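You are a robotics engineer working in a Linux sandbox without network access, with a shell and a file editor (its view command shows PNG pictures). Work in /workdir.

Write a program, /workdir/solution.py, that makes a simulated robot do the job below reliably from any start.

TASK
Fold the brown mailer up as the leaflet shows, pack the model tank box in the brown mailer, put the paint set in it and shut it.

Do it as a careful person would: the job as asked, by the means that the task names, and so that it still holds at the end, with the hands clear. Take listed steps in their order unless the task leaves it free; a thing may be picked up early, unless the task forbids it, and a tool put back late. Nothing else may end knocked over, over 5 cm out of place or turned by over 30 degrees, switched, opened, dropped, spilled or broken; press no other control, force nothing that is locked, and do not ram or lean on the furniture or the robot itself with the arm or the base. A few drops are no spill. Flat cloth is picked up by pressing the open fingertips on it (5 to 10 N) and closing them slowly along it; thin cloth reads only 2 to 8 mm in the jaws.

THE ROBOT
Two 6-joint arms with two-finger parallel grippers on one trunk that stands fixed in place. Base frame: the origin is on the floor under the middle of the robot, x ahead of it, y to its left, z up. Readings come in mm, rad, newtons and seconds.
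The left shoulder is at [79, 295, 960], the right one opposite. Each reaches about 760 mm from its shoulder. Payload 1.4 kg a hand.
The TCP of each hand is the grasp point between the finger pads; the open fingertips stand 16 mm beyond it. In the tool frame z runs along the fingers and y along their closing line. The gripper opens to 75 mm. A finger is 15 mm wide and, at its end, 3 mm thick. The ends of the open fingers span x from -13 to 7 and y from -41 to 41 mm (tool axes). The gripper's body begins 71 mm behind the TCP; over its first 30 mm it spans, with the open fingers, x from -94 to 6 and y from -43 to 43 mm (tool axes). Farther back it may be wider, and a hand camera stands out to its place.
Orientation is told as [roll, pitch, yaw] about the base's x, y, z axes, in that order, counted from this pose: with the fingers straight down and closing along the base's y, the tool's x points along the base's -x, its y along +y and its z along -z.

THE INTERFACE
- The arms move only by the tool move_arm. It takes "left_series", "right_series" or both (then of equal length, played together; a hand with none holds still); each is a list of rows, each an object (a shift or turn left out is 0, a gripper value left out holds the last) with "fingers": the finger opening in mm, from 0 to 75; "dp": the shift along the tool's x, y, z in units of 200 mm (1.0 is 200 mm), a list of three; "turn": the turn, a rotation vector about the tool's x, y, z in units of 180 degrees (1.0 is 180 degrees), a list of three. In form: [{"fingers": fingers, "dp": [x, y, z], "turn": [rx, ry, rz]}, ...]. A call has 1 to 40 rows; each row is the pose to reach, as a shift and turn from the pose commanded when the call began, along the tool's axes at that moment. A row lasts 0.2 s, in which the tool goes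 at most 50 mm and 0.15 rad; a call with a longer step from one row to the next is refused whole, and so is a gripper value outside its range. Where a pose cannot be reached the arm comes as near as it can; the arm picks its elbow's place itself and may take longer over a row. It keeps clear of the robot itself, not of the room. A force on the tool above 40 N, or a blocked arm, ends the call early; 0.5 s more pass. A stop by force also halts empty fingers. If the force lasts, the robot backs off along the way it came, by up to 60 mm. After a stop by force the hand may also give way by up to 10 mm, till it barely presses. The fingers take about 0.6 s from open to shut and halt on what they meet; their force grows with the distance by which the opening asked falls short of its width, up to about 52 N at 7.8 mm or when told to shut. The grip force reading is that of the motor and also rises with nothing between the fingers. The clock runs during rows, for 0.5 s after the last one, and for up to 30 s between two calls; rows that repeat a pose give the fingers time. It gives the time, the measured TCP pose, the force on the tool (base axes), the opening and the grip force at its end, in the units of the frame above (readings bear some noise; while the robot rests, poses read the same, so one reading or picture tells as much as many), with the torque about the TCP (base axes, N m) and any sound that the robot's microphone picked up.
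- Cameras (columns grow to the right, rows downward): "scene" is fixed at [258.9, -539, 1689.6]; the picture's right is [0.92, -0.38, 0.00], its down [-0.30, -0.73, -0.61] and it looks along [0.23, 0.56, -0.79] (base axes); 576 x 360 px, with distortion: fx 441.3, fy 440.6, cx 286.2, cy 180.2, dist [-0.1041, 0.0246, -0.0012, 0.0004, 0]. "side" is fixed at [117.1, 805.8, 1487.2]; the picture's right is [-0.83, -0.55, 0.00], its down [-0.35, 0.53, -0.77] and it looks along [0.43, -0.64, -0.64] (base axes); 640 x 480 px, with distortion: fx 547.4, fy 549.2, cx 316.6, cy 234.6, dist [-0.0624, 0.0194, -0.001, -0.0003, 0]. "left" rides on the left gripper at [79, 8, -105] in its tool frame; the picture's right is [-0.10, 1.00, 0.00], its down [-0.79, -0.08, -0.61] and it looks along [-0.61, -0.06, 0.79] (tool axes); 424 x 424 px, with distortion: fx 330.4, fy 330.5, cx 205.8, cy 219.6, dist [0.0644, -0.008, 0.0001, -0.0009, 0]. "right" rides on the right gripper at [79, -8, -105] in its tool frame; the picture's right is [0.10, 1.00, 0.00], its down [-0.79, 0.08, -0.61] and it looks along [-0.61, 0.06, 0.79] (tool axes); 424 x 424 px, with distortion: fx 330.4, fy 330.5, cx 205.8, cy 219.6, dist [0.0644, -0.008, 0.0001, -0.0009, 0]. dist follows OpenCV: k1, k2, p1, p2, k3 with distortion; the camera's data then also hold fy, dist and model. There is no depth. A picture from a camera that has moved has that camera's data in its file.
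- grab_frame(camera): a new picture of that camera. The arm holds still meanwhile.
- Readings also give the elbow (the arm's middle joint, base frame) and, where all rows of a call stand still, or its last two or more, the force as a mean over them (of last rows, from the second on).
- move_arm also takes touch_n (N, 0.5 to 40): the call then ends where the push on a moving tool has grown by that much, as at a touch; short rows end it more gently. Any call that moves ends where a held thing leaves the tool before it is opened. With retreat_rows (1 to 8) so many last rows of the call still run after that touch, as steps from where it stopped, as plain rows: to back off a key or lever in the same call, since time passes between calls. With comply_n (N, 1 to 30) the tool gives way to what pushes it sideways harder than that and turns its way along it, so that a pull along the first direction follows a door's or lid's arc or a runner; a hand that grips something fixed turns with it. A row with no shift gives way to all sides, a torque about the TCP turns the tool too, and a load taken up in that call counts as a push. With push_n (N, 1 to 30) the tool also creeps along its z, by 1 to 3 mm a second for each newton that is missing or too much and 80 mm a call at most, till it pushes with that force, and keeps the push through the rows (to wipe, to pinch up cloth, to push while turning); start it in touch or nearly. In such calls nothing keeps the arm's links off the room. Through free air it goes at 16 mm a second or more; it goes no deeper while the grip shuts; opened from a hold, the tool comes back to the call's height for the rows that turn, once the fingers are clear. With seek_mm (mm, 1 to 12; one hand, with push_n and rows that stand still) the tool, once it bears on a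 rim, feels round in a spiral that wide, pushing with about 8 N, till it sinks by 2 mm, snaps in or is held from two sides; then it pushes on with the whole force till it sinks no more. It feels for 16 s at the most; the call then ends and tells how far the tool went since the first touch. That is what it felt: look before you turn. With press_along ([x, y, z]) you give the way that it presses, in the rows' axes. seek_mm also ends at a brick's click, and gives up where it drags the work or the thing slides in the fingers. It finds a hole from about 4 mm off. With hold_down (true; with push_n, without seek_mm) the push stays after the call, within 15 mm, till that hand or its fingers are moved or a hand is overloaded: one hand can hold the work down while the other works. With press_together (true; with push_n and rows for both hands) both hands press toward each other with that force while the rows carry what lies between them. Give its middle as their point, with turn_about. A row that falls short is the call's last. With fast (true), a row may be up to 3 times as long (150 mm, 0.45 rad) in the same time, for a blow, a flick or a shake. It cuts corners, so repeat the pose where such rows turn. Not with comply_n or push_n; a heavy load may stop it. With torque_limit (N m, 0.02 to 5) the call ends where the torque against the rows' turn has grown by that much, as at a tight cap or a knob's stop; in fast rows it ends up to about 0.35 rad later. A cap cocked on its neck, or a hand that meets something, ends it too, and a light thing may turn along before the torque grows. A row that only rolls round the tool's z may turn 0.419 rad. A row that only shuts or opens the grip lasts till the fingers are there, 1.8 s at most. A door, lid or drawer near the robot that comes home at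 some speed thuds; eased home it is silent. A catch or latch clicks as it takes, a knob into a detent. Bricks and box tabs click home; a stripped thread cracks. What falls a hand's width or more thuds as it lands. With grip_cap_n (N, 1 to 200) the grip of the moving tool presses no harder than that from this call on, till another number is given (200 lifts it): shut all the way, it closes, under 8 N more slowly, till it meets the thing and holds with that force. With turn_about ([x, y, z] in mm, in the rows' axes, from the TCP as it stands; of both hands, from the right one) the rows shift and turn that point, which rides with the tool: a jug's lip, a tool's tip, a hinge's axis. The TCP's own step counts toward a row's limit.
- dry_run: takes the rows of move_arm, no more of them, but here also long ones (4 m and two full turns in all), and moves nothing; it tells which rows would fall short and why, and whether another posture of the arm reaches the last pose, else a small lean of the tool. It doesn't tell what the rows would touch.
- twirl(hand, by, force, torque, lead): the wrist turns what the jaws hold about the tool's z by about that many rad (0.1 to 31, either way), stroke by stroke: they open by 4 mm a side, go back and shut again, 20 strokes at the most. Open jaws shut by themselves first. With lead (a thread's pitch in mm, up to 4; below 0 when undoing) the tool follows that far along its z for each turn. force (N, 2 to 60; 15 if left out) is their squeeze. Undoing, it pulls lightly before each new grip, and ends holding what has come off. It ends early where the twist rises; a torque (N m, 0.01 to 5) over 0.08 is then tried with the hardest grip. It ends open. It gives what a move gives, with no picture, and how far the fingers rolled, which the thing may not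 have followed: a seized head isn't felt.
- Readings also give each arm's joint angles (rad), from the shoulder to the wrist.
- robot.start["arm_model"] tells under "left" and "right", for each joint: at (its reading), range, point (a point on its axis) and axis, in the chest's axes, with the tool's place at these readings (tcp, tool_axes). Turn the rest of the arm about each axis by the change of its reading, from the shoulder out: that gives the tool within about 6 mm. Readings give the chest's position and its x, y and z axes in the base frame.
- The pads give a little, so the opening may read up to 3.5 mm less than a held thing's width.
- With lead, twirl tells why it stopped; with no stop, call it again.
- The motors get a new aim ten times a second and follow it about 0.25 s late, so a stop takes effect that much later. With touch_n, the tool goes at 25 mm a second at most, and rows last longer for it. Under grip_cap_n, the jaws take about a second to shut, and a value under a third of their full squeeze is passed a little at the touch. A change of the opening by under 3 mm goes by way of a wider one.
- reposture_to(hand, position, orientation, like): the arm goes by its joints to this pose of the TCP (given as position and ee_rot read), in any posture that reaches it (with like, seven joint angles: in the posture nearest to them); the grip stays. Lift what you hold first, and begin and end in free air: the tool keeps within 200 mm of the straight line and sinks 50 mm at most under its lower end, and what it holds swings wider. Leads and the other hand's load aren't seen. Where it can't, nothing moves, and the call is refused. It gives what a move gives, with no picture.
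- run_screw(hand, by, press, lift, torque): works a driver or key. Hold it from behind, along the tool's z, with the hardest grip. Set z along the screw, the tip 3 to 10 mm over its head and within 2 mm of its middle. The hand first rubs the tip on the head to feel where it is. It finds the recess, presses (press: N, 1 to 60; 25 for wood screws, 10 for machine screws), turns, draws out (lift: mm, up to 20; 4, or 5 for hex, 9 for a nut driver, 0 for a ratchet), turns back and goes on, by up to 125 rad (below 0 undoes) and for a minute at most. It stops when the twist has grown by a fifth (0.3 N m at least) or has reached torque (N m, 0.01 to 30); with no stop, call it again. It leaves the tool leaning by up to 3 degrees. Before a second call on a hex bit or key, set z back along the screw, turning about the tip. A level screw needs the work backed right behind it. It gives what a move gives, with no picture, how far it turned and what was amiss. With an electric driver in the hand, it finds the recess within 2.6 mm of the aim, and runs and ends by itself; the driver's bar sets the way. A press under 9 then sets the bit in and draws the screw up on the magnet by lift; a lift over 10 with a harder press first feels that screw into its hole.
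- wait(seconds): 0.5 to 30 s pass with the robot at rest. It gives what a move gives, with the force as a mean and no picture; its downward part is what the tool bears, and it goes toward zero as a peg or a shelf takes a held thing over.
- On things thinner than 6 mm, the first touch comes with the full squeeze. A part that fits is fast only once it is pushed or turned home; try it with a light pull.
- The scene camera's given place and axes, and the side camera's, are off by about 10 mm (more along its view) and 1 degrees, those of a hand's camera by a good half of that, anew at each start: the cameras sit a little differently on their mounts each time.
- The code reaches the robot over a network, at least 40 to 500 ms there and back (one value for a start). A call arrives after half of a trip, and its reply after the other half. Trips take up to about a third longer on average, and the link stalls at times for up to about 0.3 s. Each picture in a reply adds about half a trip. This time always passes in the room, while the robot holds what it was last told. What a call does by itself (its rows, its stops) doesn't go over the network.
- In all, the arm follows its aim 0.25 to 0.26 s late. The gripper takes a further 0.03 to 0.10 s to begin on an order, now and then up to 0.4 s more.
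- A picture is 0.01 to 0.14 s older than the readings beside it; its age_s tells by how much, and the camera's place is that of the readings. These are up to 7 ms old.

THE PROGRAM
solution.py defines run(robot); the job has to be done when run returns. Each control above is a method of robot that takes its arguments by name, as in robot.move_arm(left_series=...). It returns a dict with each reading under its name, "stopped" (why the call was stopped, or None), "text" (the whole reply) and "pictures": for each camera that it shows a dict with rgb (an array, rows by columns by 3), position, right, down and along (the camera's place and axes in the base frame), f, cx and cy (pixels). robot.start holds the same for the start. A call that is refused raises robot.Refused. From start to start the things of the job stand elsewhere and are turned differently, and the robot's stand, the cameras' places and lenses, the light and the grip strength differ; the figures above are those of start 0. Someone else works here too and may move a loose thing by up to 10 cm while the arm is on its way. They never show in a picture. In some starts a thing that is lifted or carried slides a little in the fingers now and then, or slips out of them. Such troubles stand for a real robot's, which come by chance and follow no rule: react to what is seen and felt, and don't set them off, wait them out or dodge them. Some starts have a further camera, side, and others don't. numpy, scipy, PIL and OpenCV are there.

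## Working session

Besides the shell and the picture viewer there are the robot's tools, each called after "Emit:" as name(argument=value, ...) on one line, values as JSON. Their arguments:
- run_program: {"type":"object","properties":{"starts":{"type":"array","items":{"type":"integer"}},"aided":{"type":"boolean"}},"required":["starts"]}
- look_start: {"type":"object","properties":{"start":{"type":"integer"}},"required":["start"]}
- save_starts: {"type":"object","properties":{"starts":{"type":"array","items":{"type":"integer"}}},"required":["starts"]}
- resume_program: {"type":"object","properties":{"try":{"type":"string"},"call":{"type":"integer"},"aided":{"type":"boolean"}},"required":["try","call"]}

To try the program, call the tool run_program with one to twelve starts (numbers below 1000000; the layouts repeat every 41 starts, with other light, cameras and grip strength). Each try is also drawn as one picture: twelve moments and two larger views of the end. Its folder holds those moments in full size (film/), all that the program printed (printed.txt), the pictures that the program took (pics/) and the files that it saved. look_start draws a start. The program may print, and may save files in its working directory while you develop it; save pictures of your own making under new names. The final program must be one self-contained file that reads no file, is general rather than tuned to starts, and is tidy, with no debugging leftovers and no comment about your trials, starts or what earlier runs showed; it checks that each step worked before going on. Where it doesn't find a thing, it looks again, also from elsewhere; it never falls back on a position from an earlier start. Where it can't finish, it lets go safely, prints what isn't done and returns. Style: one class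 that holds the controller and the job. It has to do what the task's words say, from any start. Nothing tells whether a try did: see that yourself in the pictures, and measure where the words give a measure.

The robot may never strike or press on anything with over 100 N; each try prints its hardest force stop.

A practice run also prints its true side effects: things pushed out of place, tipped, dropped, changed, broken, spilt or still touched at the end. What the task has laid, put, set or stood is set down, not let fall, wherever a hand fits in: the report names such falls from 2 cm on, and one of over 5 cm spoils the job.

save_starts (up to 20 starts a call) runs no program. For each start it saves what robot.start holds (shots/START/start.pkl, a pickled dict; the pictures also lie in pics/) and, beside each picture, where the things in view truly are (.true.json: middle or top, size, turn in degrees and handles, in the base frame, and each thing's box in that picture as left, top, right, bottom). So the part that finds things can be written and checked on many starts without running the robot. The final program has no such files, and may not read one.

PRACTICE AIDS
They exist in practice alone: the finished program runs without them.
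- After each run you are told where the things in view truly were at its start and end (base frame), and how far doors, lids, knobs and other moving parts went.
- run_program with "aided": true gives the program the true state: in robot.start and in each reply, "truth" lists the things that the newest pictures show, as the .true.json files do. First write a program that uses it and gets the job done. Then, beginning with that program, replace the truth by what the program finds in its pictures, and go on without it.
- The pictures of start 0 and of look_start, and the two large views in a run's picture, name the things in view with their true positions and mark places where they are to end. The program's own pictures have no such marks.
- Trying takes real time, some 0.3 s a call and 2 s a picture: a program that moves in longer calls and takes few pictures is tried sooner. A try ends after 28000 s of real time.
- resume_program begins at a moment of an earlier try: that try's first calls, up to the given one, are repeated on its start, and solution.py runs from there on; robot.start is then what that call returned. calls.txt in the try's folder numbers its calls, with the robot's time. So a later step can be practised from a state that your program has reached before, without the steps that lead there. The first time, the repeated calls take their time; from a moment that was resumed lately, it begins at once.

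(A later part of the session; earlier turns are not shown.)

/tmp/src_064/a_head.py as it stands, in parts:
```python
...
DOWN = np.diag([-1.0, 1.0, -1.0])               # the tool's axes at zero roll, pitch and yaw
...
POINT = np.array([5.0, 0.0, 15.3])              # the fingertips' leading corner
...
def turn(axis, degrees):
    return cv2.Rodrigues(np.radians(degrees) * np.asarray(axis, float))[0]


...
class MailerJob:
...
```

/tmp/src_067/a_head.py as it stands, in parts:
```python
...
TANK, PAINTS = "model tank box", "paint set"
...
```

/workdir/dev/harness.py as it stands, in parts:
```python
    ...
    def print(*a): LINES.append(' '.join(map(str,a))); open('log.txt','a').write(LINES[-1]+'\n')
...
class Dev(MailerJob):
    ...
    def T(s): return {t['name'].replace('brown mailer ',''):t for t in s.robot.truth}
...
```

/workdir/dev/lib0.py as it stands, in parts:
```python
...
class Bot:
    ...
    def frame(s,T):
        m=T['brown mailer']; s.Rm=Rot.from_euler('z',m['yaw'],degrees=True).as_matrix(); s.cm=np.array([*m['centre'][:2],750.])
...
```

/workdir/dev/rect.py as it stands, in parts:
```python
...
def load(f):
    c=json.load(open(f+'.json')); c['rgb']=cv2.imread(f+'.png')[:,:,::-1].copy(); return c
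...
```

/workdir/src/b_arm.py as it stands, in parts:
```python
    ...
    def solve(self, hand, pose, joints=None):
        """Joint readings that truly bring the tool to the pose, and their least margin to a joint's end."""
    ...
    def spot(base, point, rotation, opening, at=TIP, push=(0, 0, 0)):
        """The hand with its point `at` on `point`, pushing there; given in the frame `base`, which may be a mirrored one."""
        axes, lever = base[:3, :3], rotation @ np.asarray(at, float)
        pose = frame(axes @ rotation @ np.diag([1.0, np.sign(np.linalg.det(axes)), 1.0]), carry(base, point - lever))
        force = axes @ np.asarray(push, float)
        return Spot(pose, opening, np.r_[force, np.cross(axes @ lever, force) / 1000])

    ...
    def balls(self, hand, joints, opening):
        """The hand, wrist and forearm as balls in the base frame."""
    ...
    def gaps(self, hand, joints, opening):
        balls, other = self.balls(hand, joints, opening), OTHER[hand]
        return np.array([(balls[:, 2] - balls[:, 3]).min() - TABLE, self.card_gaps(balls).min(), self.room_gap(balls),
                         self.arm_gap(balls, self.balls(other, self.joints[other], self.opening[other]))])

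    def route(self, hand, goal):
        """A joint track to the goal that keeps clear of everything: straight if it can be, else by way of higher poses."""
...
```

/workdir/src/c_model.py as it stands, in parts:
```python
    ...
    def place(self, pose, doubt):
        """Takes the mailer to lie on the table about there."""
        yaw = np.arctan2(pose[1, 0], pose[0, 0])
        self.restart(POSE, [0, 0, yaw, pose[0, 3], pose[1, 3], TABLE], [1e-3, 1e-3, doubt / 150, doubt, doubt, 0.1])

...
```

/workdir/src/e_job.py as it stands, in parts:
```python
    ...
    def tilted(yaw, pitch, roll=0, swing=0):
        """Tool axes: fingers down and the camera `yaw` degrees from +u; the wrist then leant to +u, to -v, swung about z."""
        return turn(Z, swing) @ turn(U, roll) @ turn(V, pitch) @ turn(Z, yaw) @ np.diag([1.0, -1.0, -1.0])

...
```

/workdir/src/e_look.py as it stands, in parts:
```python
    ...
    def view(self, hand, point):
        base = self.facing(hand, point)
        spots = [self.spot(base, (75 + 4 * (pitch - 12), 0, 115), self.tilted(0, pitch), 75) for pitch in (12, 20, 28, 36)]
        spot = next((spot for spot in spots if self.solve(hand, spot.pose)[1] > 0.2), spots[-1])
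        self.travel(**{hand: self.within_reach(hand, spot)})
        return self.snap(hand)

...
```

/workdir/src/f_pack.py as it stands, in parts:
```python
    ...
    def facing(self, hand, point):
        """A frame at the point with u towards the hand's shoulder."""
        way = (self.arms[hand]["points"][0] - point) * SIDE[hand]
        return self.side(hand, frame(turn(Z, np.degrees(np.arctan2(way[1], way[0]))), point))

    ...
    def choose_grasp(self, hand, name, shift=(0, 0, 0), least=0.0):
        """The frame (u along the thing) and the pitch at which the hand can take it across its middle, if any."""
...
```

```bash
cd /workdir; cat > dev/rd.py <<'E'
"rd.py run a b hand: readings"
import sys,pickle,glob,numpy as np
np.set_printoptions(precision=1,suppress=True,linewidth=200)
R=pickle.load(open(glob.glob(f'/workdir/runs/{sys.argv[1]}*')[0]+'/read.pkl','rb')); a,b=int(sys.argv[2]),int(sys.argv[3]); h=sys.argv[4]; o='left' if h=='right' else 'right'
for n,k,r in R:
    if a<=n<=b and k!='grab_frame': print(n,k[:4],f"t{r['clock']:.1f}",np.array(r[h+'_position']),'F',np.array(r[h+'_contact_force']),f"g{r[h+'_opening']}/{r[h+'_grip_force']}",*([np.degrees(r[h+'_joint angles']).round()] if len(sys.argv)>5 else ['| o',np.array(r[o+'_position'])]),(r.get('stopped') or '')[:40])
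E
python dev/rd.py 068_start88 394 402 left; echo; python dev/rd.py 068_start88 424 448 right; echo; python dev/rd.py 067_start85 322 332 right; echo; python dev/rd.py 068_start41 594 598 right j;  python dev/rd.py 068_start41 667 675 right j; python dev/rd.py 068_start55 461 467 left j; python dev/rd.py 068_start55 537 546 left j
```

```text
395 move t800.9 [466.2 145.9 876.3] F [-4.6  0.1  2. ] g53.7/0.1 | o [330.1 -70.8 787.5] 
396 move t802.2 [468.1 121.  861.5] F [0.8 1.1 0.6] g53.7/0.1 | o [330.1 -70.8 787.5] 
397 move t805.5 [412.5  77.5 864.8] F [-2.2  3.4 -2.1] g53.7/0.0 | o [329.5 -71.2 787.2] 
398 move t808.3 [422.6  27.5 872.8] F [-3.5  2.8 -0.3] g21.5/0.7 | o [329.5 -71.2 787.2] 
399 move t810.2 [426.2  25.7 870.5] F [-2.6  2.1  2. ] g8.7/25.6 | o [329.6 -71.3 787.2] 
400 move t812.8 [413.3  98.1 867.7] F [ 2.1 -1.1 -0.6] g53.9/0.0 | o [329.7 -71.3 787.2] 
401 move t815.2 [315.2 141.  989.6] F [ 1.2  0.1 -1.3] g75.0/0.0 | o [329.7 -71.2 787.2] 

425 move t857.8 [ 461.2 -199.4  876.3] F [-0.2 -0.2 -0.4] g53.8/0.0 | o [328.1  27.3 790.3] 
426 move t859.2 [ 464.4 -174.5  859.1] F [-1.   0.1  1. ] g53.8/0.0 | o [328.1  27.3 790.3] 
427 move t860.1 [ 461.8 -173.3  860.1] F [-1.6  0.3 -1.8] g53.8/0.1 | o [328.1  27.3 790.3] 
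428 move t861.1 [ 465.9 -175.3  861.6] F [ 0.3  0.3 -0.3] g53.8/0.2 | o [328.1  27.3 790.3] 
429 move t864.1 [ 411.9 -125.2  865.1] F [ 3.5 -3.3 -2. ] g53.8/0.0 | o [328.   27.4 790.3] 
430 move t866.9 [425.8 -79.6 868.6] F [-2.4 -2.3  0.8] g20.8/0.7 | o [328.2  27.7 790.4] 
431 move t868.9 [429.3 -78.2 866.8] F [-3.8 -0.9  2.7] g8.7/25.8 | o [328.2  27.8 790.4] 
432 move t871.5 [ 398.5 -123.   870.6] F [-0.1  0.5  0.1] g53.6/49.0 | o [327.   20.5 791.4] stopped in row 9 (right hand): the held 
433 move t872.4 [ 402.1 -142.2  868.2] F [ 0.1  0.1 -1.5] g54.0/0.7 | o [328.8  19.4 792.1] 
434 move t874.7 [ 307.1 -184.   989.3] F [ 0.2 -0.2 -1. ] g74.8/0.2 | o [328.5  19.6 792.1] 
435 repo t875.6 [ 306.6 -184.3  989.8] F [-3.   0.1 -2.2] g74.8/0.1 | o [328.6  19.6 792.1] 
437 move t880.5 [ 406.  -184.3  883.1] F [-0.1  0.4  1.3] g53.6/0.0 | o [328.5  19.8 792.1] 
438 move t881.8 [ 410.6 -159.7  867.5] F [ 2.2 -1.4  0.4] g53.6/0.1 | o [328.5  19.8 792.1] 
439 move t882.8 [ 409.8 -159.3  865.9] F [ 2.2 -0.4 -1.2] g53.6/0.1 | o [328.5  19.8 792.1] 
440 move t883.7 [ 412.3 -160.   871.7] F [ 1.5 -0.4 -1. ] g53.6/0.0 | o [328.5  19.9 792.1] 
441 move t885.3 [ 404.9 -128.2  872.5] F [ 3.6 -0.7 -0.7] g53.6/0.1 | o [328.5  19.9 792. ] 
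442 move t888.6 [425.3 -86.2 870.6] F [-2.5 -0.9  0.6] g20.3/0.6 | o [328.6  20.2 791.7] 
443 move t890.5 [428.3 -85.5 867.3] F [-0.3 -1.7  1.5] g9.2/22.9 | o [329.1  20.3 791.7] 
444 move t893.1 [ 401.9 -139.6  869.1] F [-1.4  0.4  0.8] g54.3/0.1 | o [330.2  19.1 792.1] stopped in row 9 (right hand): the held 
445 move t894.1 [ 403.  -155.1  867.8] F [-1.3  0.8 -0.4] g54.3/0.0 | o [330.2  19.2 792. ] 
446 move t896.3 [ 301.2 -187.8  988.6] F [ 2.5 -0.1  0.2] g74.9/0.1 | o [330.3  19.4 792. ] 
447 repo t897.2 [ 300.5 -188.8  989.3] F [-1.3  0.6 -1.6] g74.9/0.1 | o [330.2  19.3 792. ] 

323 move t571.3 [ 465.3 -246.5  881.2] F [-2.2  0.6  0.6] g54.2/0.0 | o [340.9 -22.7 790.4] 
324 move t572.5 [ 467.1 -221.4  866.6] F [ 2.6 -2.6  0. ] g54.2/0.1 | o [340.9 -22.7 790.4] 
325 move t573.3 [ 465.4 -221.5  867.6] F [-0.7  0.5 -2.2] g54.2/0.1 | o [340.9 -22.7 790.4] 
326 move t574.1 [ 469.4 -221.7  871.9] F [ 0.4  0.1 -1.4] g54.2/0.1 | o [340.9 -22.7 790.4] 
327 move t577.2 [ 413.8 -171.   873.7] F [ 1.5 -2.4 -0.7] g53.8/0.1 | o [340.8 -22.6 790.4] 
328 move t579.6 [ 418.3 -116.3  872. ] F [-2.8 -1.3  0.5] g40.4/0.1 | o [340.9 -22.5 790.4] 
329 move t581.5 [ 437.  -121.2  871.8] F [-4.5  0.4  1.3] g14.6/1.0 | o [340.9 -22.5 790.4] 
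330 move t584.8 [ 397.9 -197.7  868.8] F [-0.7  1.   0.6] g62.4/0.1 | o [340.9 -22.5 790.4] 
331 move t589.1 [ 343.8 -180.8  877.4] F [ 1.7 -0.3  1.9] g74.9/0.1 | o [340.7 -22.5 790.4] 

595 move t1072.6 [722.4 -90.2 796.1] F [-2.6  0.   1.8] g0.0/36.4 [13. 74.  0. 50.  3. 87. 69.] 
596 move t1074.3 [724.8 -89.8 771.5] F [-5.3 -0.7  1.9] g0.0/36.0 [13. 78.  0. 48.  1. 86. 69.] 
597 move t1076.0 [726.7 -88.3 774.6] F [3.  0.5 0.2] g0.0/36.1 [13. 77.  0. 49. -2. 86. 69.] stopped in row 3 (right hand): the arm w
668 move t1193.8 [728.  -88.1 797.7] F [ 0.  -0.4  0.6] g0.1/36.1 [14. 76.  0. 45.  5. 87. 69.] 
669 move t1194.6 [728.3 -88.9 795.4] F [-0.4  0.   1.9] g0.1/36.0 [14. 76.  0. 46.  5. 87. 69.] 
670 move t1196.3 [729.6 -89.1 771.5] F [-5.4 -1.2  1.9] g0.1/36.0 [14. 79.  0. 44.  3. 87. 69.] 
671 move t1197.5 [727.1 -90.5 768.4] F [-5.6 -1.   8.3] g0.1/36.3 [13. 79.  0. 45.  3. 87. 68.] 
672 move t1200.5 [ 600.4 -143.8  751.8] F [5.  1.3 3.7] g0.1/36.2 [ 11.  54.   0. 103. -29.  86.  67.] 
673 move t1202.5 [ 607.4 -141.2  795.3] F [ 2.   0.  -1.5] g0.1/36.5 [ 11.  48.   0. 103. -25.  86.  68.] 
674 move t1207.7 [ 537.8 -158.9  879.8] F [7.4 1.7 1.6] g74.8/0.2 [17. 63.  0. 31. 77. 91.  1.] 
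462 move t864.2 [632.4 315.4 785.7] F [-1.2  0.   1.9] g0.2/39.2 [ -7.  50.   0. 100. -21.  86.  68.] 
463 move t865.0 [634.  314.1 787.2] F [ 0.7  0.8 -2.2] g0.2/39.4 [ -6.  50.   0. 100. -22.  87.  68.] 
464 move t865.9 [634.3 316.4 787.2] F [-1.2 -0.8 -1.6] g0.2/39.1 [ -7.  50.   0. 100. -21.  86.  68.] 
465 move t867.5 [637.5 317.9 765. ] F [-2.6 -0.6  2.9] g0.2/38.5 [ -7.  54.   0.  99. -26.  87.  68.] 
466 move t869.2 [640.1 317.3 768.3] F [ 0.5  0.2 -0.4] g0.2/40.2 [ -7.  54.   0. 100. -27.  87.  68.] stopped in row 3 (left hand): the arm wa
538 move t987.6 [630.6 315.  788.6] F [-0.2 -0.7  1.2] g0.0/25.3 [ -7.  49.   0. 101. -22.  87.  68.] 
539 move t988.5 [630.1 316.1 787.1] F [-3.2 -1.   1.2] g0.0/25.5 [ -7.  49.   0. 101. -21.  87.  68.] 
540 move t989.2 [633.8 316.5 789.5] F [-3.  -0.7  0.8] g0.0/25.0 [ -7.  49.   0. 100. -21.  87.  68.] 
541 move t991.0 [634.1 316.5 765.2] F [-3.  -0.2  2.3] g0.0/25.5 [ -7.  54.   0. 100. -26.  86.  68.] 
542 move t992.2 [631.7 317.  763.5] F [2.6 0.3 4.9] g0.0/26.1 [ -7.  54.   0. 101. -26.  87.  68.] 
543 move t994.4 [545.9 345.1 744.4] F [ 4.  -1.1  2.2] g0.0/25.6 [-12.  46.   0. 122. -36.  86.  67.] 
544 move t996.2 [558.5 346.7 792.6] F [-0.7 -0.1 -1.5] g0.0/25.6 [-12.  39.   0. 121. -31.  85.  67.] 
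545 move t1001.5 [485.9 337.4 877.4] F [3.9 0.5 0.6] g74.9/0.0 [-5. 41.  0. 72. 60. 91.  1.] 
```

```bash
cd /workdir; python dev/rd.py 068_start88 606 616 right; echo; python dev/rd.py 068_start66 577 586 right; echo; python dev/rd.py 068_start52 653 666 right;  echo; python dev/rd.py 068_start88 635 645 right; grep -h "shut_lid" runs/067_start{94,85}/log.txt | cut -c1-140
```

```text
607 move t1165.0 [496.1 -69.7 957.5] F [-3.7 -2.7 -0.6] g62.0/0.0 | o [362.1  76.  825.6] 
608 move t1166.0 [499.4 -69.7 960. ] F [-6.9 -2.1 -2.1] g62.0/0.1 | o [361.8  75.7 825.4] 
609 move t1166.9 [496.8 -70.3 952.9] F [6.2 1.7 2. ] g62.0/0.1 | o [361.8  75.8 825.4] 
610 move t1171.5 [379.3 -50.  903.3] F [3.1 1.4 2.8] g62.0/0.4 | o [349.5  93.1 801. ] 
611 move t1175.8 [341.3 -47.1 836.5] F [1.1 2.5 0.5] g41.5/1.9 | o [368.5 108.4 863.1] 
612 move t1177.3 [342.8 -48.7 820.1] F [-0.1 -0.3  4. ] g42.9/0.4 | o [368.6 108.4 863.2] 
613 move t1179.9 [329.7 -50.5 829.8] F [-2.6 -0.8 20.3] g61.5/0.0 | o [368.8 108.4 863.4] 
614 move t1182.1 [334.2 -42.3 874.9] F [ 0.5  0.4 -0.6] g62.0/0.4 | o [369.  108.4 863.5] 
615 move t1184.1 [ 310.1 -185.1  985.9] F [2.3 1.9 0.7] g74.7/0.0 | o [369.1 108.5 863.5] 

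578 move t1065.5 [506.4 -38.  964.8] F [-3.5 -1.9 -1.3] g62.0/0.0 | o [364.9 100.3 825.8] 
579 move t1066.5 [508.  -38.2 965.8] F [-7.5 -4.5 -3.1] g62.0/0.0 | o [364.8 100.3 825.8] 
580 move t1071.0 [389.1 -18.5 908.5] F [2.2 1.4 3.9] g62.0/0.1 | o [364.8 100.3 825.8] 
581 move t1075.1 [351.4 -11.5 858.1] F [-1.7 -0.8  3.9] g42.0/3.2 | o [372.7 134.9 862.9] 
582 move t1076.5 [349.1 -11.9 841.3] F [-2.7 -1.8  7.7] g42.1/0.1 | o [372.8 134.9 863. ] 
583 move t1079.0 [332.6 -15.3 830. ] F [-1.4 -1.  17.5] g62.3/0.0 | o [373.  134.9 863.2] 
584 move t1081.0 [340.9  -8.4 881.8] F [-1.2  0.4 -1.3] g62.7/0.0 | o [373.2 135.  863.3] 
585 move t1083.1 [ 321.3 -156.   996.1] F [1.6 0.7 0.9] g75.1/0.0 | o [373.5 135.  863.1] 

654 move t1261.2 [517.7 -72.6 965.3] F [-5.4 -2.4 -1.6] g62.0/0.1 | o [386.7  71.4 829.9] 
655 move t1262.1 [514.1 -74.5 965.5] F [-1.1 -0.9 -1.2] g62.0/0.1 | o [386.7  71.4 829.9] 
656 move t1263.0 [515.6 -73.  966.6] F [4.7 1.9 1.4] g62.0/0.0 | o [386.7  71.4 829.9] 
657 move t1267.6 [398.  -42.2 911.4] F [2.7 1.6 2.8] g62.0/0.0 | o [386.6  71.4 829.9] 
658 move t1271.4 [364.5 -31.2 862.7] F [-2.7 -1.7  1.5] g44.5/2.5 | o [398.1 104.4 866.3] stopped in row 14 (right hand): the held
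659 move t1272.4 [363.1 -29.3 862.1] F [-1.4 -2.1  0. ] g39.6/0.2 | o [398.  104.2 866.3] stopped in row 1 (right hand): the held 
660 move t1273.3 [362.9 -30.8 858.2] F [0.  0.9 4.7] g39.3/1.0 | o [398.  104.1 866.3] 
661 move t1274.8 [359.4 -32.5 842.9] F [-1.2 -1.1  8. ] g42.3/0.0 | o [398.  104.1 866.3] 
662 move t1277.4 [340.9 -34.2 832.1] F [-3.7 -0.2 18. ] g62.2/0.0 | o [398.  104.2 866.3] 
663 move t1279.5 [350.2 -27.6 884.8] F [ 0.  -0.7 -1.3] g62.3/0.0 | o [397.9 104.2 866.3] 
664 move t1281.7 [ 317.6 -176.6  996.6] F [ 2.1 -0.1  1.9] g74.8/0.0 | o [397.9 104.1 866.3] 
665 repo t1282.6 [ 316.6 -176.9  996.3] F [1.2 1.2 0.7] g74.8/0.1 | o [397.9 104.2 866.3] 

636 move t1223.3 [357.6 -51.2 911.8] F [-4.  -3.1 -1.1] g61.7/0.1 | o [346.2  94.4 784.3] 
637 move t1224.2 [354.4 -51.7 911.8] F [ 1.9  1.5 -0.7] g61.7/0.1 | o [346.1  94.4 784.2] 
638 move t1225.2 [354.1 -51.5 914.4] F [1.9 1.7 0.5] g61.7/0.1 | o [346.1  94.4 784.2] 
639 move t1227.6 [363.2 -55.8 866.1] F [-2.6 -1.4  1.1] g61.7/0.2 | o [346.1  94.5 784.2] 
640 move t1231.1 [352.2 -58.  834.7] F [ 3.7  2.5 -0.3] g41.4/0.6 | o [376.4 103.4 859.2] 
641 move t1232.7 [349.  -58.6 818.4] F [0.1 1.3 2.3] g43.3/0.2 | o [376.6 103.4 859.3] 
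642 move t1235.3 [337.1 -57.8 830. ] F [-2.2 -2.5 19.6] g61.2/0.1 | o [376.8 103.4 859.5] 
643 move t1237.5 [342.8 -52.3 876.8] F [ 1.   0.2 -1.2] g61.8/0.5 | o [376.9 103.4 859.7] 
644 move t1239.7 [ 320.8 -191.4  988. ] F [2.3 1.3 1.5] g74.5/0.0 | o [377.2 103.6 860.1] 
[320 t574] shut_lid:1157.1 r(20,73,189) m(-0,5,1) F(-3,5,3) g61.8/0 tuck=60
[322 t576] shut_lid:1157.2 r(21,35,176) m(1,1,-1) F(-1,3,2) g61.8/0 back=90 lid=7 tuck=68 lw=89
[324 t578] shut_lid:1157.3 r(21,18,159) m(1,8,3) F(-3,5,2) g61.9/0 lid=14 tuck=83 lw=91
[326 t579] shut_lid:1157.4 r(22,9,142) m(1,9,2) F(-1,4,3) g61.8/0 lid=21 tuck=95 lw=94
[328 t580] shut_lid:1157.5 r(22,-1,127) m(1,11,3) F(-1,2,4) g47.7/1 lid=24 tuck=108
[330 t581] shut_lid:1157.6 r(20,-1,118) m(-0,11,8) F(-1,2,5) g47.5/1 lid=27 tuck=118
[332 t582] shut_lid:1157.7 r(20,-5,107) m(-1,7,7) F(-3,2,5) g39.3/1 lid=37 tuck=129 rw=88
[334 t584] shut_lid:1157.8 r(20,-11,96) m(-0,8,8) F(-1,1,4) g41.0/2 lid=46 lw=97
[336 t585] shut_lid:1157.9 r(19,-10,88) m(-1,10,12) F(1,-1,9) g42.0/2 lid=50 tuck=133
[338 t586] shut_lid:1159.1 r(18,-16,92) m(-2,16,12) F(4,-2,10) g47.5/2 tuck=119
[340 t587] shut_lid:1159.2 r(19,-33,75) m(-1,9,-3) F(-1,1,3) g62.5/2 lid=78 tuck=73 lw=106 x=374 yaw=-101
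[342 t588] shut_lid:1159.3 r(19,-33,69) m(-2,10,-1) F(1,2,10) g62.6/1 lid=84 tuck=58 lw=89 rw=89
[344 t590] shut_lid:1159.4 r(19,-33,67) m(-2,10,4) F(3,0,16) g62.7/0 tuck=51
[360 t634] shut_lid:1157.1 r(20,75,189) m(-0,5,1) F(-2,5,3) g62.0/0 tuck=60
[362 t635] shut_lid:1157.2 r(20,36,178) m(-1,3,1) F(-2,3,2) g62.0/0 back=91 lid=5 tuck=68
[364 t637] shut_lid:1157.3 r(19,13,157) m(-1,4,1) F(-1,4,2) g61.7/0 lid=16 tuck=80
[366 t638] shut_lid:1157.4 r(20,11,143) m(-0,10,2) F(-3,4,2) g62.2/0 lid=20 tuck=96 lw=90
[368 t640] shut_lid:1157.5 r(20,-2,126) m(-0,10,3) F(1,1,2) g48.1/2 lid=25 tuck=108
[370 t641] shut_lid:1157.6 r(19,-2,117) m(-1,10,7) F(-0,2,3) g47.8/1 lid=26 tuck=118
[372 t642] shut_lid:1157.7 r(19,-6,107) m(-2,7,8) F(-2,2,4) g39.3/2 lid=36 tuck=129 rw=87
[374 t643] shut_lid:1157.8 r(19,-10,97) m(-1,8,9) F(2,2,4) g35.3/2 lid=46 tuck=139
[376 t644] shut_lid:1157.9 r(18,-13,84) m(-2,8,8) F(-0,-1,7) g41.3/2 lid=54 tuck=133
[378 t646] shut_lid:1159.1 r(18,-28,79) m(-2,4,-1) F(1,0,4) g48.4/3 lid=67 tuck=109 lw=88 x=384
[380 t648] shut_lid:1159.2 r(23,-45,69) m(3,-3,-9) F(0,-1,4) g62.1/0 lid=86 tuck=93 rw=89 x=376 y=-74 yaw=-106
[382 t649] shut_lid:1159.3 r(22,-47,64) m(2,-4,-5) F(0,1,10) g62.0/0 lid=91 tuck=88
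[384 t650] shut_lid:1159.4 r(24,-47,62) m(3,-4,-1) F(2,-2,18) g61.9/0 
```

```bash
cd /workdir; cat dev/mock.py | head -120; cat dev/all.py; python - <<'E'
import pickle
L=pickle.load(open('/workdir/dev/lay.pkl','rb')); E=pickle.load(open('/workdir/dev/edges.pkl','rb'))
for k in range(41):
    m,l,t,p=L[k]; print(k,'e',int(E[k][0]),'m',*map(int,m['centre'][:2]),int(m['yaw']),'| leaf',*map(int,l['centre'][:2]),int(l['yaw']),'| tank',*map(int,t['centre'][:2]),int(t['yaw']),'| paint',*map(int,p['centre'][:2]),int(p['yaw']))
E
```

```text
"offline dry run of solution.py with perfect arms: prints margins per call"
import sys,pickle,numpy as np,traceback
G={}; exec(compile(open('/workdir/solution.py').read().replace('MOCK=False','MOCK=True'),'solution.py','exec'),G); globals().update({k:v for k,v in G.items() if not k.startswith('__')})
class Rb:
    class Refused(Exception): pass
    start=pickle.load(open('/workdir/shots/6/start.pkl','rb'))
def play(s,tracks,cap=None):
    N=len(next(iter(tracks.values()))); best={}; rep=[]
    for k in range(N):
        for h,t in tracks.items(): s.joints[h],s.opening[h],s.wrench[h]=t[k]
        for h in tracks if k%3==0 or k==N-1 else ():
            q=s.joints[h]; b=s.balls(h,q,s.opening[h]); g=s.gaps(h,q,s.opening[h]); e=s.arms[h]['range']; m=np.degrees(np.minimum(q-e[:,0],e[:,1]-q)); cg=s.card_gaps(b); nf=len(s.hull(h,0))-27
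            B=best.setdefault(h,dict(j=np.full(6,999.),g=np.full(4,999.),c=np.full(17,999.),cb=np.full(17,999.),t=999))
            B['j']=np.minimum(B['j'],m); B['g']=np.minimum(B['g'],g); B['c']=np.minimum(B['c'],cg); B['cb']=np.minimum(B['cb'],s.card_gaps(b[nf:])); B['t']=min(B['t'],(b[nf:,2]-b[nf:,3]).min()-750)
    f=[x for x in traceback.extract_stack() if x.filename=='solution.py' and x.name not in('move','travel','grip','run','park','leave','land','lift_off')][-1]
    for h,B in best.items():
        j=B['j'].argmin(); nm=lambda c,t:','.join(f"{short(s.panels[i].name)}:{c[i]:.0f}" for i in np.argsort(c)[:4] if c[i]<t)
        print(f"{f.name}:{f.lineno} {h[0]} n{N} J{JOINTS[j]+1}:{B['j'][j]:.0f}",f"room{B['g'][2]:.0f}"*int(B['g'][2]<40),f"ARM{B['g'][3]:.0f}"*int(B['g'][3]<40),f"bodytable{B['t']:.0f}"*int(B['t']<25),'fing',nm(B['c'],6),'| BODY '+nm(B['cb'],14) if B['cb'].min()<14 else '')
    s.reading=dict(s.reading); s.rows=getattr(s,'rows',0)+N+4
    for h in HANDS: s.reading[h+'_opening']=max(3,s.opening[h])+8*(s.opening[h] in(45,35)); s.reading[h+'_grip_force']=50
Dev.play=play; Dev.anchor=lambda s,h:None; Dev.settle=lambda s,*h:None; Dev.read_joints=lambda s,h:s.joints[h] if hasattr(s,'joints') and h in s.joints else MailerJob.read_joints(s,h)
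if __name__=='__main__':
    Dev.snap=lambda s,c:{'camera':c}; Dev.fit=lambda s,*a,**k:1; Dev.learn_fingertips=lambda s,*a:None; Dev.table_edge=lambda s,a:CFG[3]
    Dev.search=lambda s,sh,w=None:s.box() if w else frame(turn(Z,CFG[2]),(*CFG[:2],750))
    def see(s,sh,n,h=0):
        c=CFG[4+(n==PAINTS)]; return (s.box() if h else s.things.get(n,frame(turn(Z,c[2]),(*c[:2],750)))),1
    Dev.see_thing=see; Dev.fit_block=lambda s,sh,n,p,f:(p,1); rs=Dev.roll_side
    def roll(s,h): rs(s,h); s.clicks+=1
    Dev.roll_side=roll
    G['run'](Rb())
"mock on many layouts"
import pickle,sys,subprocess,os,re,collections,numpy as np
from concurrent.futures import ThreadPoolExecutor
L=pickle.load(open('/workdir/dev/lay.pkl','rb')); R=pickle.load(open('/workdir/dev/edges.pkl','rb'))
def go(k):
    M,_,T,P=L[k]; f=lambda t:(*t['centre'][:2],t['yaw']); e=min((180,230,280,330),key=lambda x:abs(x+4-R[k][0]))
    o=subprocess.run(['python','/workdir/dev/mock.py'],env=dict(os.environ,CFG=str((*f(M),e,f(T),f(P))),OMP_NUM_THREADS='1',OPENBLAS_NUM_THREADS='1'),capture_output=True,text=True); o=o.stdout+o.stderr; open(f'/tmp/mock{k}.txt','w').write(o); W={}
    for l in o.split('\n'):
        if re.search('Could|While|Not done|Error|  in ',l): W.setdefault(l[:110],'')
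        if l.startswith(('pick','pull_thing')): l=re.sub('room-[23] ','',l)
        for m in re.findall(r'room-\d+|room[0-7] |ARM-\d+|ARM\d |J.:[0-3] ',l): W[l.split(':')[0]+' '+l.split()[1]+' '+re.sub(r'-?\d+ ?$','',m)]=re.search(r'-?\d+ ?$',m)[0].strip()
    return f"{k} ({M['centre'][0]:.0f},{M['centre'][1]:.0f},{M['yaw']:.0f}) e{e} pulls{o.count('  pull ')} "+'; '.join(a+b for a,b in W.items())[:420]
for s in ThreadPoolExecutor(2).map(go,[int(k) for k in sys.argv[1:]] or range(41)): print(s,flush=True)
0 e 277 m 451 -37 -124 | leaf 661 434 -89 | tank 397 373 -110 | paint 744 -78 180Traceback (most recent call last):
  File "<stdin>", line 4, in <module>
TypeError: 'NoneType' object is not subscriptable
```

```bash
cd /workdir; python - <<'E'
import pickle
L=pickle.load(open('/workdir/dev/lay.pkl','rb')); E=pickle.load(open('/workdir/dev/edges.pkl','rb'))
f=lambda t:'-' if t is None else f"{t['centre'][0]:.0f},{t['centre'][1]:.0f},{t['yaw']:.0f}"
for k in range(41):
    m,l,t,p=L[k]; print(k,'e',int(E[k][0]),int(E[k][1]),'m',f(m),'L',f(l),'T',f(t),'P',f(p))
s=pickle.load(open('/workdir/shots/6/start.pkl','rb')); import numpy as np
print(np.degrees(s['arm_model']['right']['range']).round().tolist()); print(np.round(s['arm_model']['right']['point']).tolist())
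E
ls runs/068_start41/ -la | head; cat dev/ed.py
```

```text
0 e 277 -250 m 451,-37,-124 L 661,434,-89 T 397,373,-110 P 744,-78,180
1 e 277 -300 m 441,35,-84 L - T 449,315,-140 P 556,-229,-12
2 e 232 -275 m 356,-88,-91 L - T 424,237,-168 P 584,-287,-34
3 e 232 -350 m 349,-78,-59 L - T 423,310,-158 P 614,-260,-13
4 e 230 -350 m 454,-48,-87 L 621,332,-93 T 373,231,65 P 659,-290,70
5 e 227 -355 m 470,-118,-70 L - T 468,260,-98 P 662,-249,88
6 e 180 -250 m 359,-21,-83 L - T 369,354,-59 P 631,-86,-169
7 e 280 -200 m 444,130,-117 L - T 403,473,-8 P 569,-124,-10
8 e 175 -215 m 349,1,-99 L - T 409,294,-100 P 493,-244,148
9 e 327 -200 m 456,76,-101 L - T 555,393,-166 P 767,-129,140
10 e 185 -315 m 328,-25,-118 L - T 384,339,44 P 599,-282,-118
11 e 232 -205 m 391,108,-103 L - T 483,381,-79 P 536,-116,102
12 e 235 -300 m 363,-13,-88 L 665,378,-86 T 434,338,78 P 593,-220,4
13 e 332 -365 m 471,-92,-74 L - T 521,225,-25 P 644,-257,29
14 e 327 -250 m 458,8,-67 L - T 633,314,-71 P 773,-122,55
15 e 282 -300 m 352,-45,-82 L - T 354,335,98 P 644,-171,157
16 e 192 -350 m 387,73,-100 L 605,436,-91 T 291,315,15 P 561,-141,175
17 e 227 -225 m 345,-36,-87 L 635,336,-87 T 398,228,156 P 651,-258,27
18 e 230 -200 m 483,-31,14 L - T 381,296,-120 P 682,-157,89
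19 e 177 -350 m 419,-96,-88 L - T 452,211,92 P 593,-261,10
20 e 227 -250 m 353,33,-95 L - T 427,425,-105 P 647,-105,141
21 e 227 -190 m 466,30,14 L - T 483,345,-40 P 528,-206,119
22 e 280 -300 m 470,-41,-77 L - T 453,366,20 P 648,-216,38
23 e 232 -400 m 367,-165,-83 L 683,263,-87 T 512,138,85 P 607,-278,28
24 e 280 -250 m 417,3,-70 L - T 519,394,-165 P 603,-148,140
25 e 195 -410 m 330,101,-98 L 645,435,-90 T 378,413,142 P 457,-197,173
26 e 182 -250 m 336,17,-71 L 580,418,-97 T 270,345,-109 P 478,-173,-99
27 e 180 -355 m 312,-88,-83 L 631,339,-89 T 442,224,-57 P 496,-279,17
28 e 195 -115 m 321,99,-81 L - T 403,352,-113 P 583,-114,66
29 e 332 -310 m 502,38,67 L - T 522,400,42 P 778,-221,106
30 e 185 -250 m 289,29,-111 L 625,371,-85 T 376,435,-77 P 573,-122,-64
31 e 280 -200 m 452,117,-95 L - T 474,398,135 P 605,-96,8
32 e 217 -330 m 367,-10,-92 L - T 440,268,-35 P 568,-231,-57
33 e 187 -175 m 305,57,-99 L - T 446,275,-77 P 481,-174,-151
34 e 280 -430 m 411,-54,-78 L - T 521,312,136 P 679,-205,-18
35 e 157 -350 m 354,-37,-105 L - T 408,240,-61 P 419,-288,33
36 e 282 -350 m 421,-121,-85 L - T 446,348,60 P 650,-277,6
37 e 227 -300 m 462,-80,-56 L - T 450,283,-81 P 669,-209,-153
38 e 182 -350 m 396,11,150 L - T 373,271,12 P 514,-253,-61
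39 e 280 -255 m 486,66,-101 L - T 392,362,78 P 750,-150,178
40 e 197 -360 m 379,-60,-82 L 625,312,-86 T 448,194,-66 P 546,-227,-6
[[-148.0, 173.0], [-88.0, 118.0], [0.0, 0.0], [2.0, 175.0], [-88.0, 88.0], [2.0, 178.0], [-118.0, 118.0]]
[[60.0, -300.0, -41.0], [77.0, -289.0, 0.0], [77.0, -289.0, 0.0], [152.0, -239.0, 248.0], [362.0, -99.0, 242.0], [395.0, -77.0, 168.0], [362.0, -99.0, 133.0]]
total 2828
drwxr-xr-x  2 agent agent    4096 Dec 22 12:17 .
drwxr-xr-x 98 agent agent    4096 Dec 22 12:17 ..
-rw-r--r--  1 agent agent   15583 Jan  1  1970 calls.txt
-rw-r--r--  1 agent agent 1260031 Jan  1  1970 film.png
-rw-r--r--  1 agent agent    6568 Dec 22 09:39 log.txt
-rw-r--r--  1 agent agent      96 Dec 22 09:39 printed.txt
-rw-r--r--  1 agent agent 1150788 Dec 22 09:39 read.pkl
-rw-r--r--  1 agent agent  331833 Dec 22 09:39 saves.pkl
-rw-r--r--  1 agent agent  107039 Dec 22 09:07 solution.py
def edit(p,*pairs):
    p='/workdir/'+('' if '/' in p else 'src/')+p; s=open(p).read()
    for a,b in pairs:
        assert a in s,(p,a); s=s.replace(a,b)
    open(p,'w').write(s)
def cut(p,a,b,new=''):
    p='/workdir/'+('' if '/' in p else 'src/')+p; s=open(p).read(); i=s.index(a); j=s.index(b,i) if b else len(s); open(p,'w').write(s[:i]+new+s[j:])
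```

```bash
cd /workdir; cat > dev/base.py <<'E'
import sys,glob,pickle,numpy as np
G={}; exec(compile(''.join(open(f).read() for f in sorted(glob.glob('/workdir/src/[a-y]_*.py'))),'src','exec'),G); globals().update({k:v for k,v in G.items() if not k.startswith('__')})
np.set_printoptions(precision=1,suppress=True,linewidth=200)
class Rb:
    class Refused(Exception): pass
    start=pickle.load(open('/workdir/shots/6/start.pkl','rb'))
def load(run,tag):
    d=MailerJob(Rb()); n,b=pickle.load(open(glob.glob(f'/workdir/runs/{run}*')[0]+'/saves.pkl','rb'))[tag]; d.__dict__.update(pickle.loads(b)); d.read_joints=lambda h:d.joints[h]; return d
E
cd dev; cat > s40.py <<'E'
from base import *
d=MailerJob(Rb()); d.place(frame(turn(Z,-90),(380,0,750)),1)
for yaw in (0,-25,25):
  for pitch in (22,32,40,46,50,54):
    o=[]
    for R in (600,640,660,680,700,720,740):
        p=d.arms['right']['points'][0]*(1,1,0)+(R*.97,R*.243,767); s=d.spot(d.facing('right',p),np.zeros(3),d.tilted(yaw,pitch),22,POINT); q,m=d.solve('right',s.pose); b=d.balls('right',q,22)
        o.append(f"{R}:{np.degrees(m):.0f}(J4 {np.degrees(q[2]):.0f})" if m>0 else '-'); cam=(b[-13,2]-b[-13,3])-750 if m>0 else 0
        if m>0: c=cam
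    print(yaw,pitch,*o,'cam',round(c))
E
python s40.py
```

```text
Traceback (most recent call last):
  File "/workdir/dev/s40.py", line 10, in <module>
    print(yaw,pitch,*o,'cam',round(c))
                                   ^
NameError: name 'c' is not defined
```

```bash
cd /workdir/dev; sed -i 's/^for yaw in/c=0\nfor yaw in/; s/(600,640,660,680,700,720,740)/(560,600,640,660,680,700,720)/' s40.py; python s40.py
```

```text
0 22 560:44(J4 47) - - - - - - cam 76
0 32 560:64(J4 72) 600:49(J4 51) - - - - - cam 54
0 40 560:69(J4 86) 600:61(J4 70) 640:45(J4 47) 660:21(J4 23) - - - cam 36
0 46 560:71(J4 95) 600:64(J4 80) 640:55(J4 62) 660:47(J4 49) 680:28(J4 30) - - cam 21
0 50 560:71(J4 100) 600:65(J4 86) 640:57(J4 69) 660:52(J4 59) 680:43(J4 45) 700:16(J4 18) - cam 11
0 54 560:63(J4 104) 600:66(J4 91) 640:59(J4 75) 660:54(J4 66) 680:49(J4 55) 700:38(J4 40) - cam 1
-25 22 560:46(J4 50) - - - - - - cam 77
-25 32 560:65(J4 74) 600:51(J4 53) - - - - - cam 56
-25 40 560:69(J4 88) 600:61(J4 71) 640:47(J4 49) 660:27(J4 29) - - - cam 38
-25 46 560:71(J4 96) 600:64(J4 81) 640:55(J4 63) 660:49(J4 51) 680:32(J4 34) - - cam 24
-25 50 560:70(J4 101) 600:65(J4 87) 640:57(J4 70) 660:53(J4 60) 680:45(J4 47) 700:24(J4 26) - cam 14
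-25 54 560:62(J4 105) 600:66(J4 92) 640:59(J4 76) 660:54(J4 67) 680:49(J4 56) 700:40(J4 42) - cam 5
25 22 560:46(J4 50) - - - - - - cam 80
25 32 560:65(J4 74) 600:51(J4 53) - - - - - cam 60
25 40 560:69(J4 88) 600:61(J4 71) 640:47(J4 49) 660:27(J4 29) - - - cam 42
25 46 560:71(J4 96) 600:64(J4 81) 640:55(J4 63) 660:49(J4 51) 680:32(J4 34) - - cam 29
25 50 560:70(J4 101) 600:65(J4 87) 640:57(J4 70) 660:53(J4 60) 680:45(J4 47) 700:24(J4 26) - cam 19
25 54 560:62(J4 105) 600:66(J4 92) 640:59(J4 76) 660:54(J4 67) 680:49(J4 56) 700:40(J4 42) - cam 10
```

```bash
cd /workdir/dev; cat > s41.py <<'E'
from base import *
import os,json
for k in sorted(map(int,os.listdir('../shots'))):
    if k not in(0,1,2,3,9,14,23,29,39,41,42,59,62,70,79,1000,2001,3002): continue
    Rb.start=s=pickle.load(open(f'../shots/{k}/start.pkl','rb')); d=MailerJob(Rb()); T={}
    for f in glob.glob(f'../shots/{k}/**/*.true.json',recursive=True):
        t=json.load(open(f)); t=t if isinstance(t,list) else t.get('things',t)
        T.update({x['name']:x for x in t})
    p=T.get('paint set'); print(k,k%41,s['chest position'],np.round(s['chest axes'][0],3).tolist(),d.arms['right']['points'][0],list(s['pictures']),p and (p['centre'],p['yaw']),T['brown mailer']['centre'])
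E
python s41.py; grep -n "stand\|head" ../runs/068_start64/calls.txt | head -3
```

```text
0 0 [-0.0, -0.1, 960.0] [1.0, 0.0, 0.0] [  60.  -300.1  919.1] ['scene', 'right', 'left', 'side'] ([744.0, -78.0, 758.0], 180.0) [451.0, -37.0, 751.0]
1 1 [-0.0, -0.1, 960.1] [1.0, 0.0, 0.0] [  60.  -300.1  919.2] ['scene', 'right', 'left', 'side'] ([556.0, -229.0, 758.0], -12.0) [441.0, 35.0, 751.0]
2 2 [0.2, -0.2, 960.0] [1.0, 0.0, 0.0] [  60.2 -300.2  919.1] ['scene', 'right', 'left', 'side'] ([584.0, -287.0, 758.0], -34.0) [356.0, -88.0, 751.0]
3 3 [-0.0, -0.1, 959.9] [1.0, 0.0, 0.0] [  60.  -300.1  919. ] ['scene', 'right', 'left', 'side'] ([614.0, -260.0, 758.0], -13.0) [349.0, -78.0, 751.0]
9 9 [0.0, -0.1, 960.0] [1.0, 0.0, 0.0] [  60.  -300.1  919.1] ['scene', 'right', 'left', 'side'] ([767.0, -129.0, 758.0], 140.0) [456.0, 76.0, 751.0]
14 14 [-0.2, 0.0, 960.0] [1.0, 0.0, 0.0] [  59.8 -300.   919.1] ['scene', 'right', 'left', 'side'] ([773.0, -122.0, 758.0], 55.0) [458.0, 8.0, 751.0]
23 23 [-0.1, -0.0, 960.0] [1.0, 0.0, 0.0] [  59.9 -300.   919.1] ['scene', 'right', 'left', 'side'] ([607.0, -278.0, 758.0], 28.0) [367.0, -165.0, 751.0]
29 29 [-0.1, -0.0, 959.8] [1.0, 0.0, 0.0] [  59.9 -300.   918.9] ['scene', 'right', 'left', 'side'] ([778.0, -221.0, 758.0], 106.0) [502.0, 38.0, 751.0]
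39 39 [-0.0, 0.0, 959.9] [1.0, 0.0, 0.0] [  60. -300.  919.] ['scene', 'right', 'left', 'side'] ([750.0, -150.0, 758.0], 178.0) [486.0, 66.0, 751.0]
41 0 [-0.1, 0.0, 960.0] [1.0, 0.0, 0.0] [  59.9 -300.   919.1] ['scene', 'right', 'left', 'side'] ([744.0, -78.0, 758.0], 180.0) [451.0, -37.0, 751.0]
42 1 [0.0, -0.1, 960.0] [1.0, 0.0, 0.0] [  60.  -300.1  919.1] ['scene', 'right', 'left', 'side'] ([556.0, -229.0, 758.0], -12.0) [441.0, 35.0, 751.0]
59 18 [0.0, -0.0, 960.0] [1.0, 0.0, 0.0] [  60.  -300.   919.1] ['scene', 'right', 'left', 'side'] ([682.0, -157.0, 758.0], 89.0) [483.0, -31.0, 751.0]
62 21 [-0.2, -0.1, 959.9] [1.0, 0.0, 0.0] [  59.8 -300.1  919. ] ['scene', 'right', 'left', 'side'] ([528.0, -206.0, 758.0], 119.0) [466.0, 30.0, 751.0]
70 29 [0.1, 0.1, 960.1] [1.0, 0.0, 0.0] [  60.1 -299.9  919.2] ['scene', 'right', 'left', 'side'] ([778.0, -221.0, 758.0], 106.0) [502.0, 38.0, 751.0]
79 38 [-0.1, 0.0, 960.0] [1.0, 0.0, 0.0] [  59.9 -300.   919.1] ['scene', 'right', 'left', 'side'] ([514.0, -253.0, 758.0], -61.0) [396.0, 11.0, 751.0]
1000 16 [-0.0, -0.1, 960.0] [1.0, 0.0, 0.0] [  60.  -300.1  919.1] ['scene', 'right', 'left', 'side'] ([561.0, -141.0, 758.0], 175.0) [387.0, 73.0, 751.0]
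2001 33 [0.2, 0.2, 960.0] [1.0, 0.0, 0.0] [  60.2 -299.8  919.1] ['scene', 'right', 'left', 'side'] ([481.0, -174.0, 758.0], -151.0) [305.0, 57.0, 751.0]
3002 9 [-0.0, 0.1, 960.1] [1.0, 0.0, 0.0] [  60.  -299.9  919.2] ['scene', 'right', 'left', 'side'] ([767.0, -129.0, 758.0], 140.0) [456.0, 76.0, 751.0]
```

```bash
cd /workdir/dev; cat > s42.py <<'E'
from base import *
d=load('068_start71','pack the paint set'); h='right'
d.place(frame(turn(Z,-127),(398,35,750)),1); d.things[PAINTS][:3,3]=(527,-157,750); print(np.degrees(np.arctan2(*d.things[PAINTS][1::-1,0])))
d.joints['left']=d.solve('left',frame(turn(Z,-60)@DOWN,(300,300,940)))[0]
def trav(**g):
    for h,s in g.items(): d.joints[h]=d.solve(h,s.pose)[0]; d.opening[h]=s.opening
d.travel=trav; d.snap=lambda h:None
d.view(h,d.things[PAINTS][:3,3]); print(np.degrees(d.joints[h]),d.gaps(h,d.joints[h],75))
base,pitch=d.choose_grasp(h,PAINTS); g=d.spot(base,50*Z,d.tilted(0,pitch),75,POINT); q,m=d.solve(h,g.pose); print(pitch,np.degrees(q),d.gaps(h,q,75))
for t in np.linspace(0,1,11): print(d.gaps(h,d.joints[h]*(1-t)+t*q,75))
try: print(len(d.route(h,g)))
except Trouble as e: print(e)
E
python s42.py
```

```text
110.5752411620663
[16.  31.8 85.2 50.7 88.8 -0.1] [113.8  53.2 109.4 349.3]
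10 [14.  56.5 56.6 65.6 98.7 84.3] [ 49.7  33.1  36.7 315.8]
[113.8  53.2 109.4 349.3]
[108.7  53.3 100.9 349. ]
[103.5  55.8  92.5 349.1]
[ 98.   59.4  84.7 349.5]
[ 92.3  47.5  76.9 337.1]
[ 86.2  32.1  70.2 324.4]
[ 79.8  13.2  63.3 314.6]
[ 72.9   3.9  56.1 308.5]
[ 65.5   7.5  48.5 306.4]
[ 57.7  19.   41.4 308.9]
[ 49.7  33.1  36.7 315.8]
33
```

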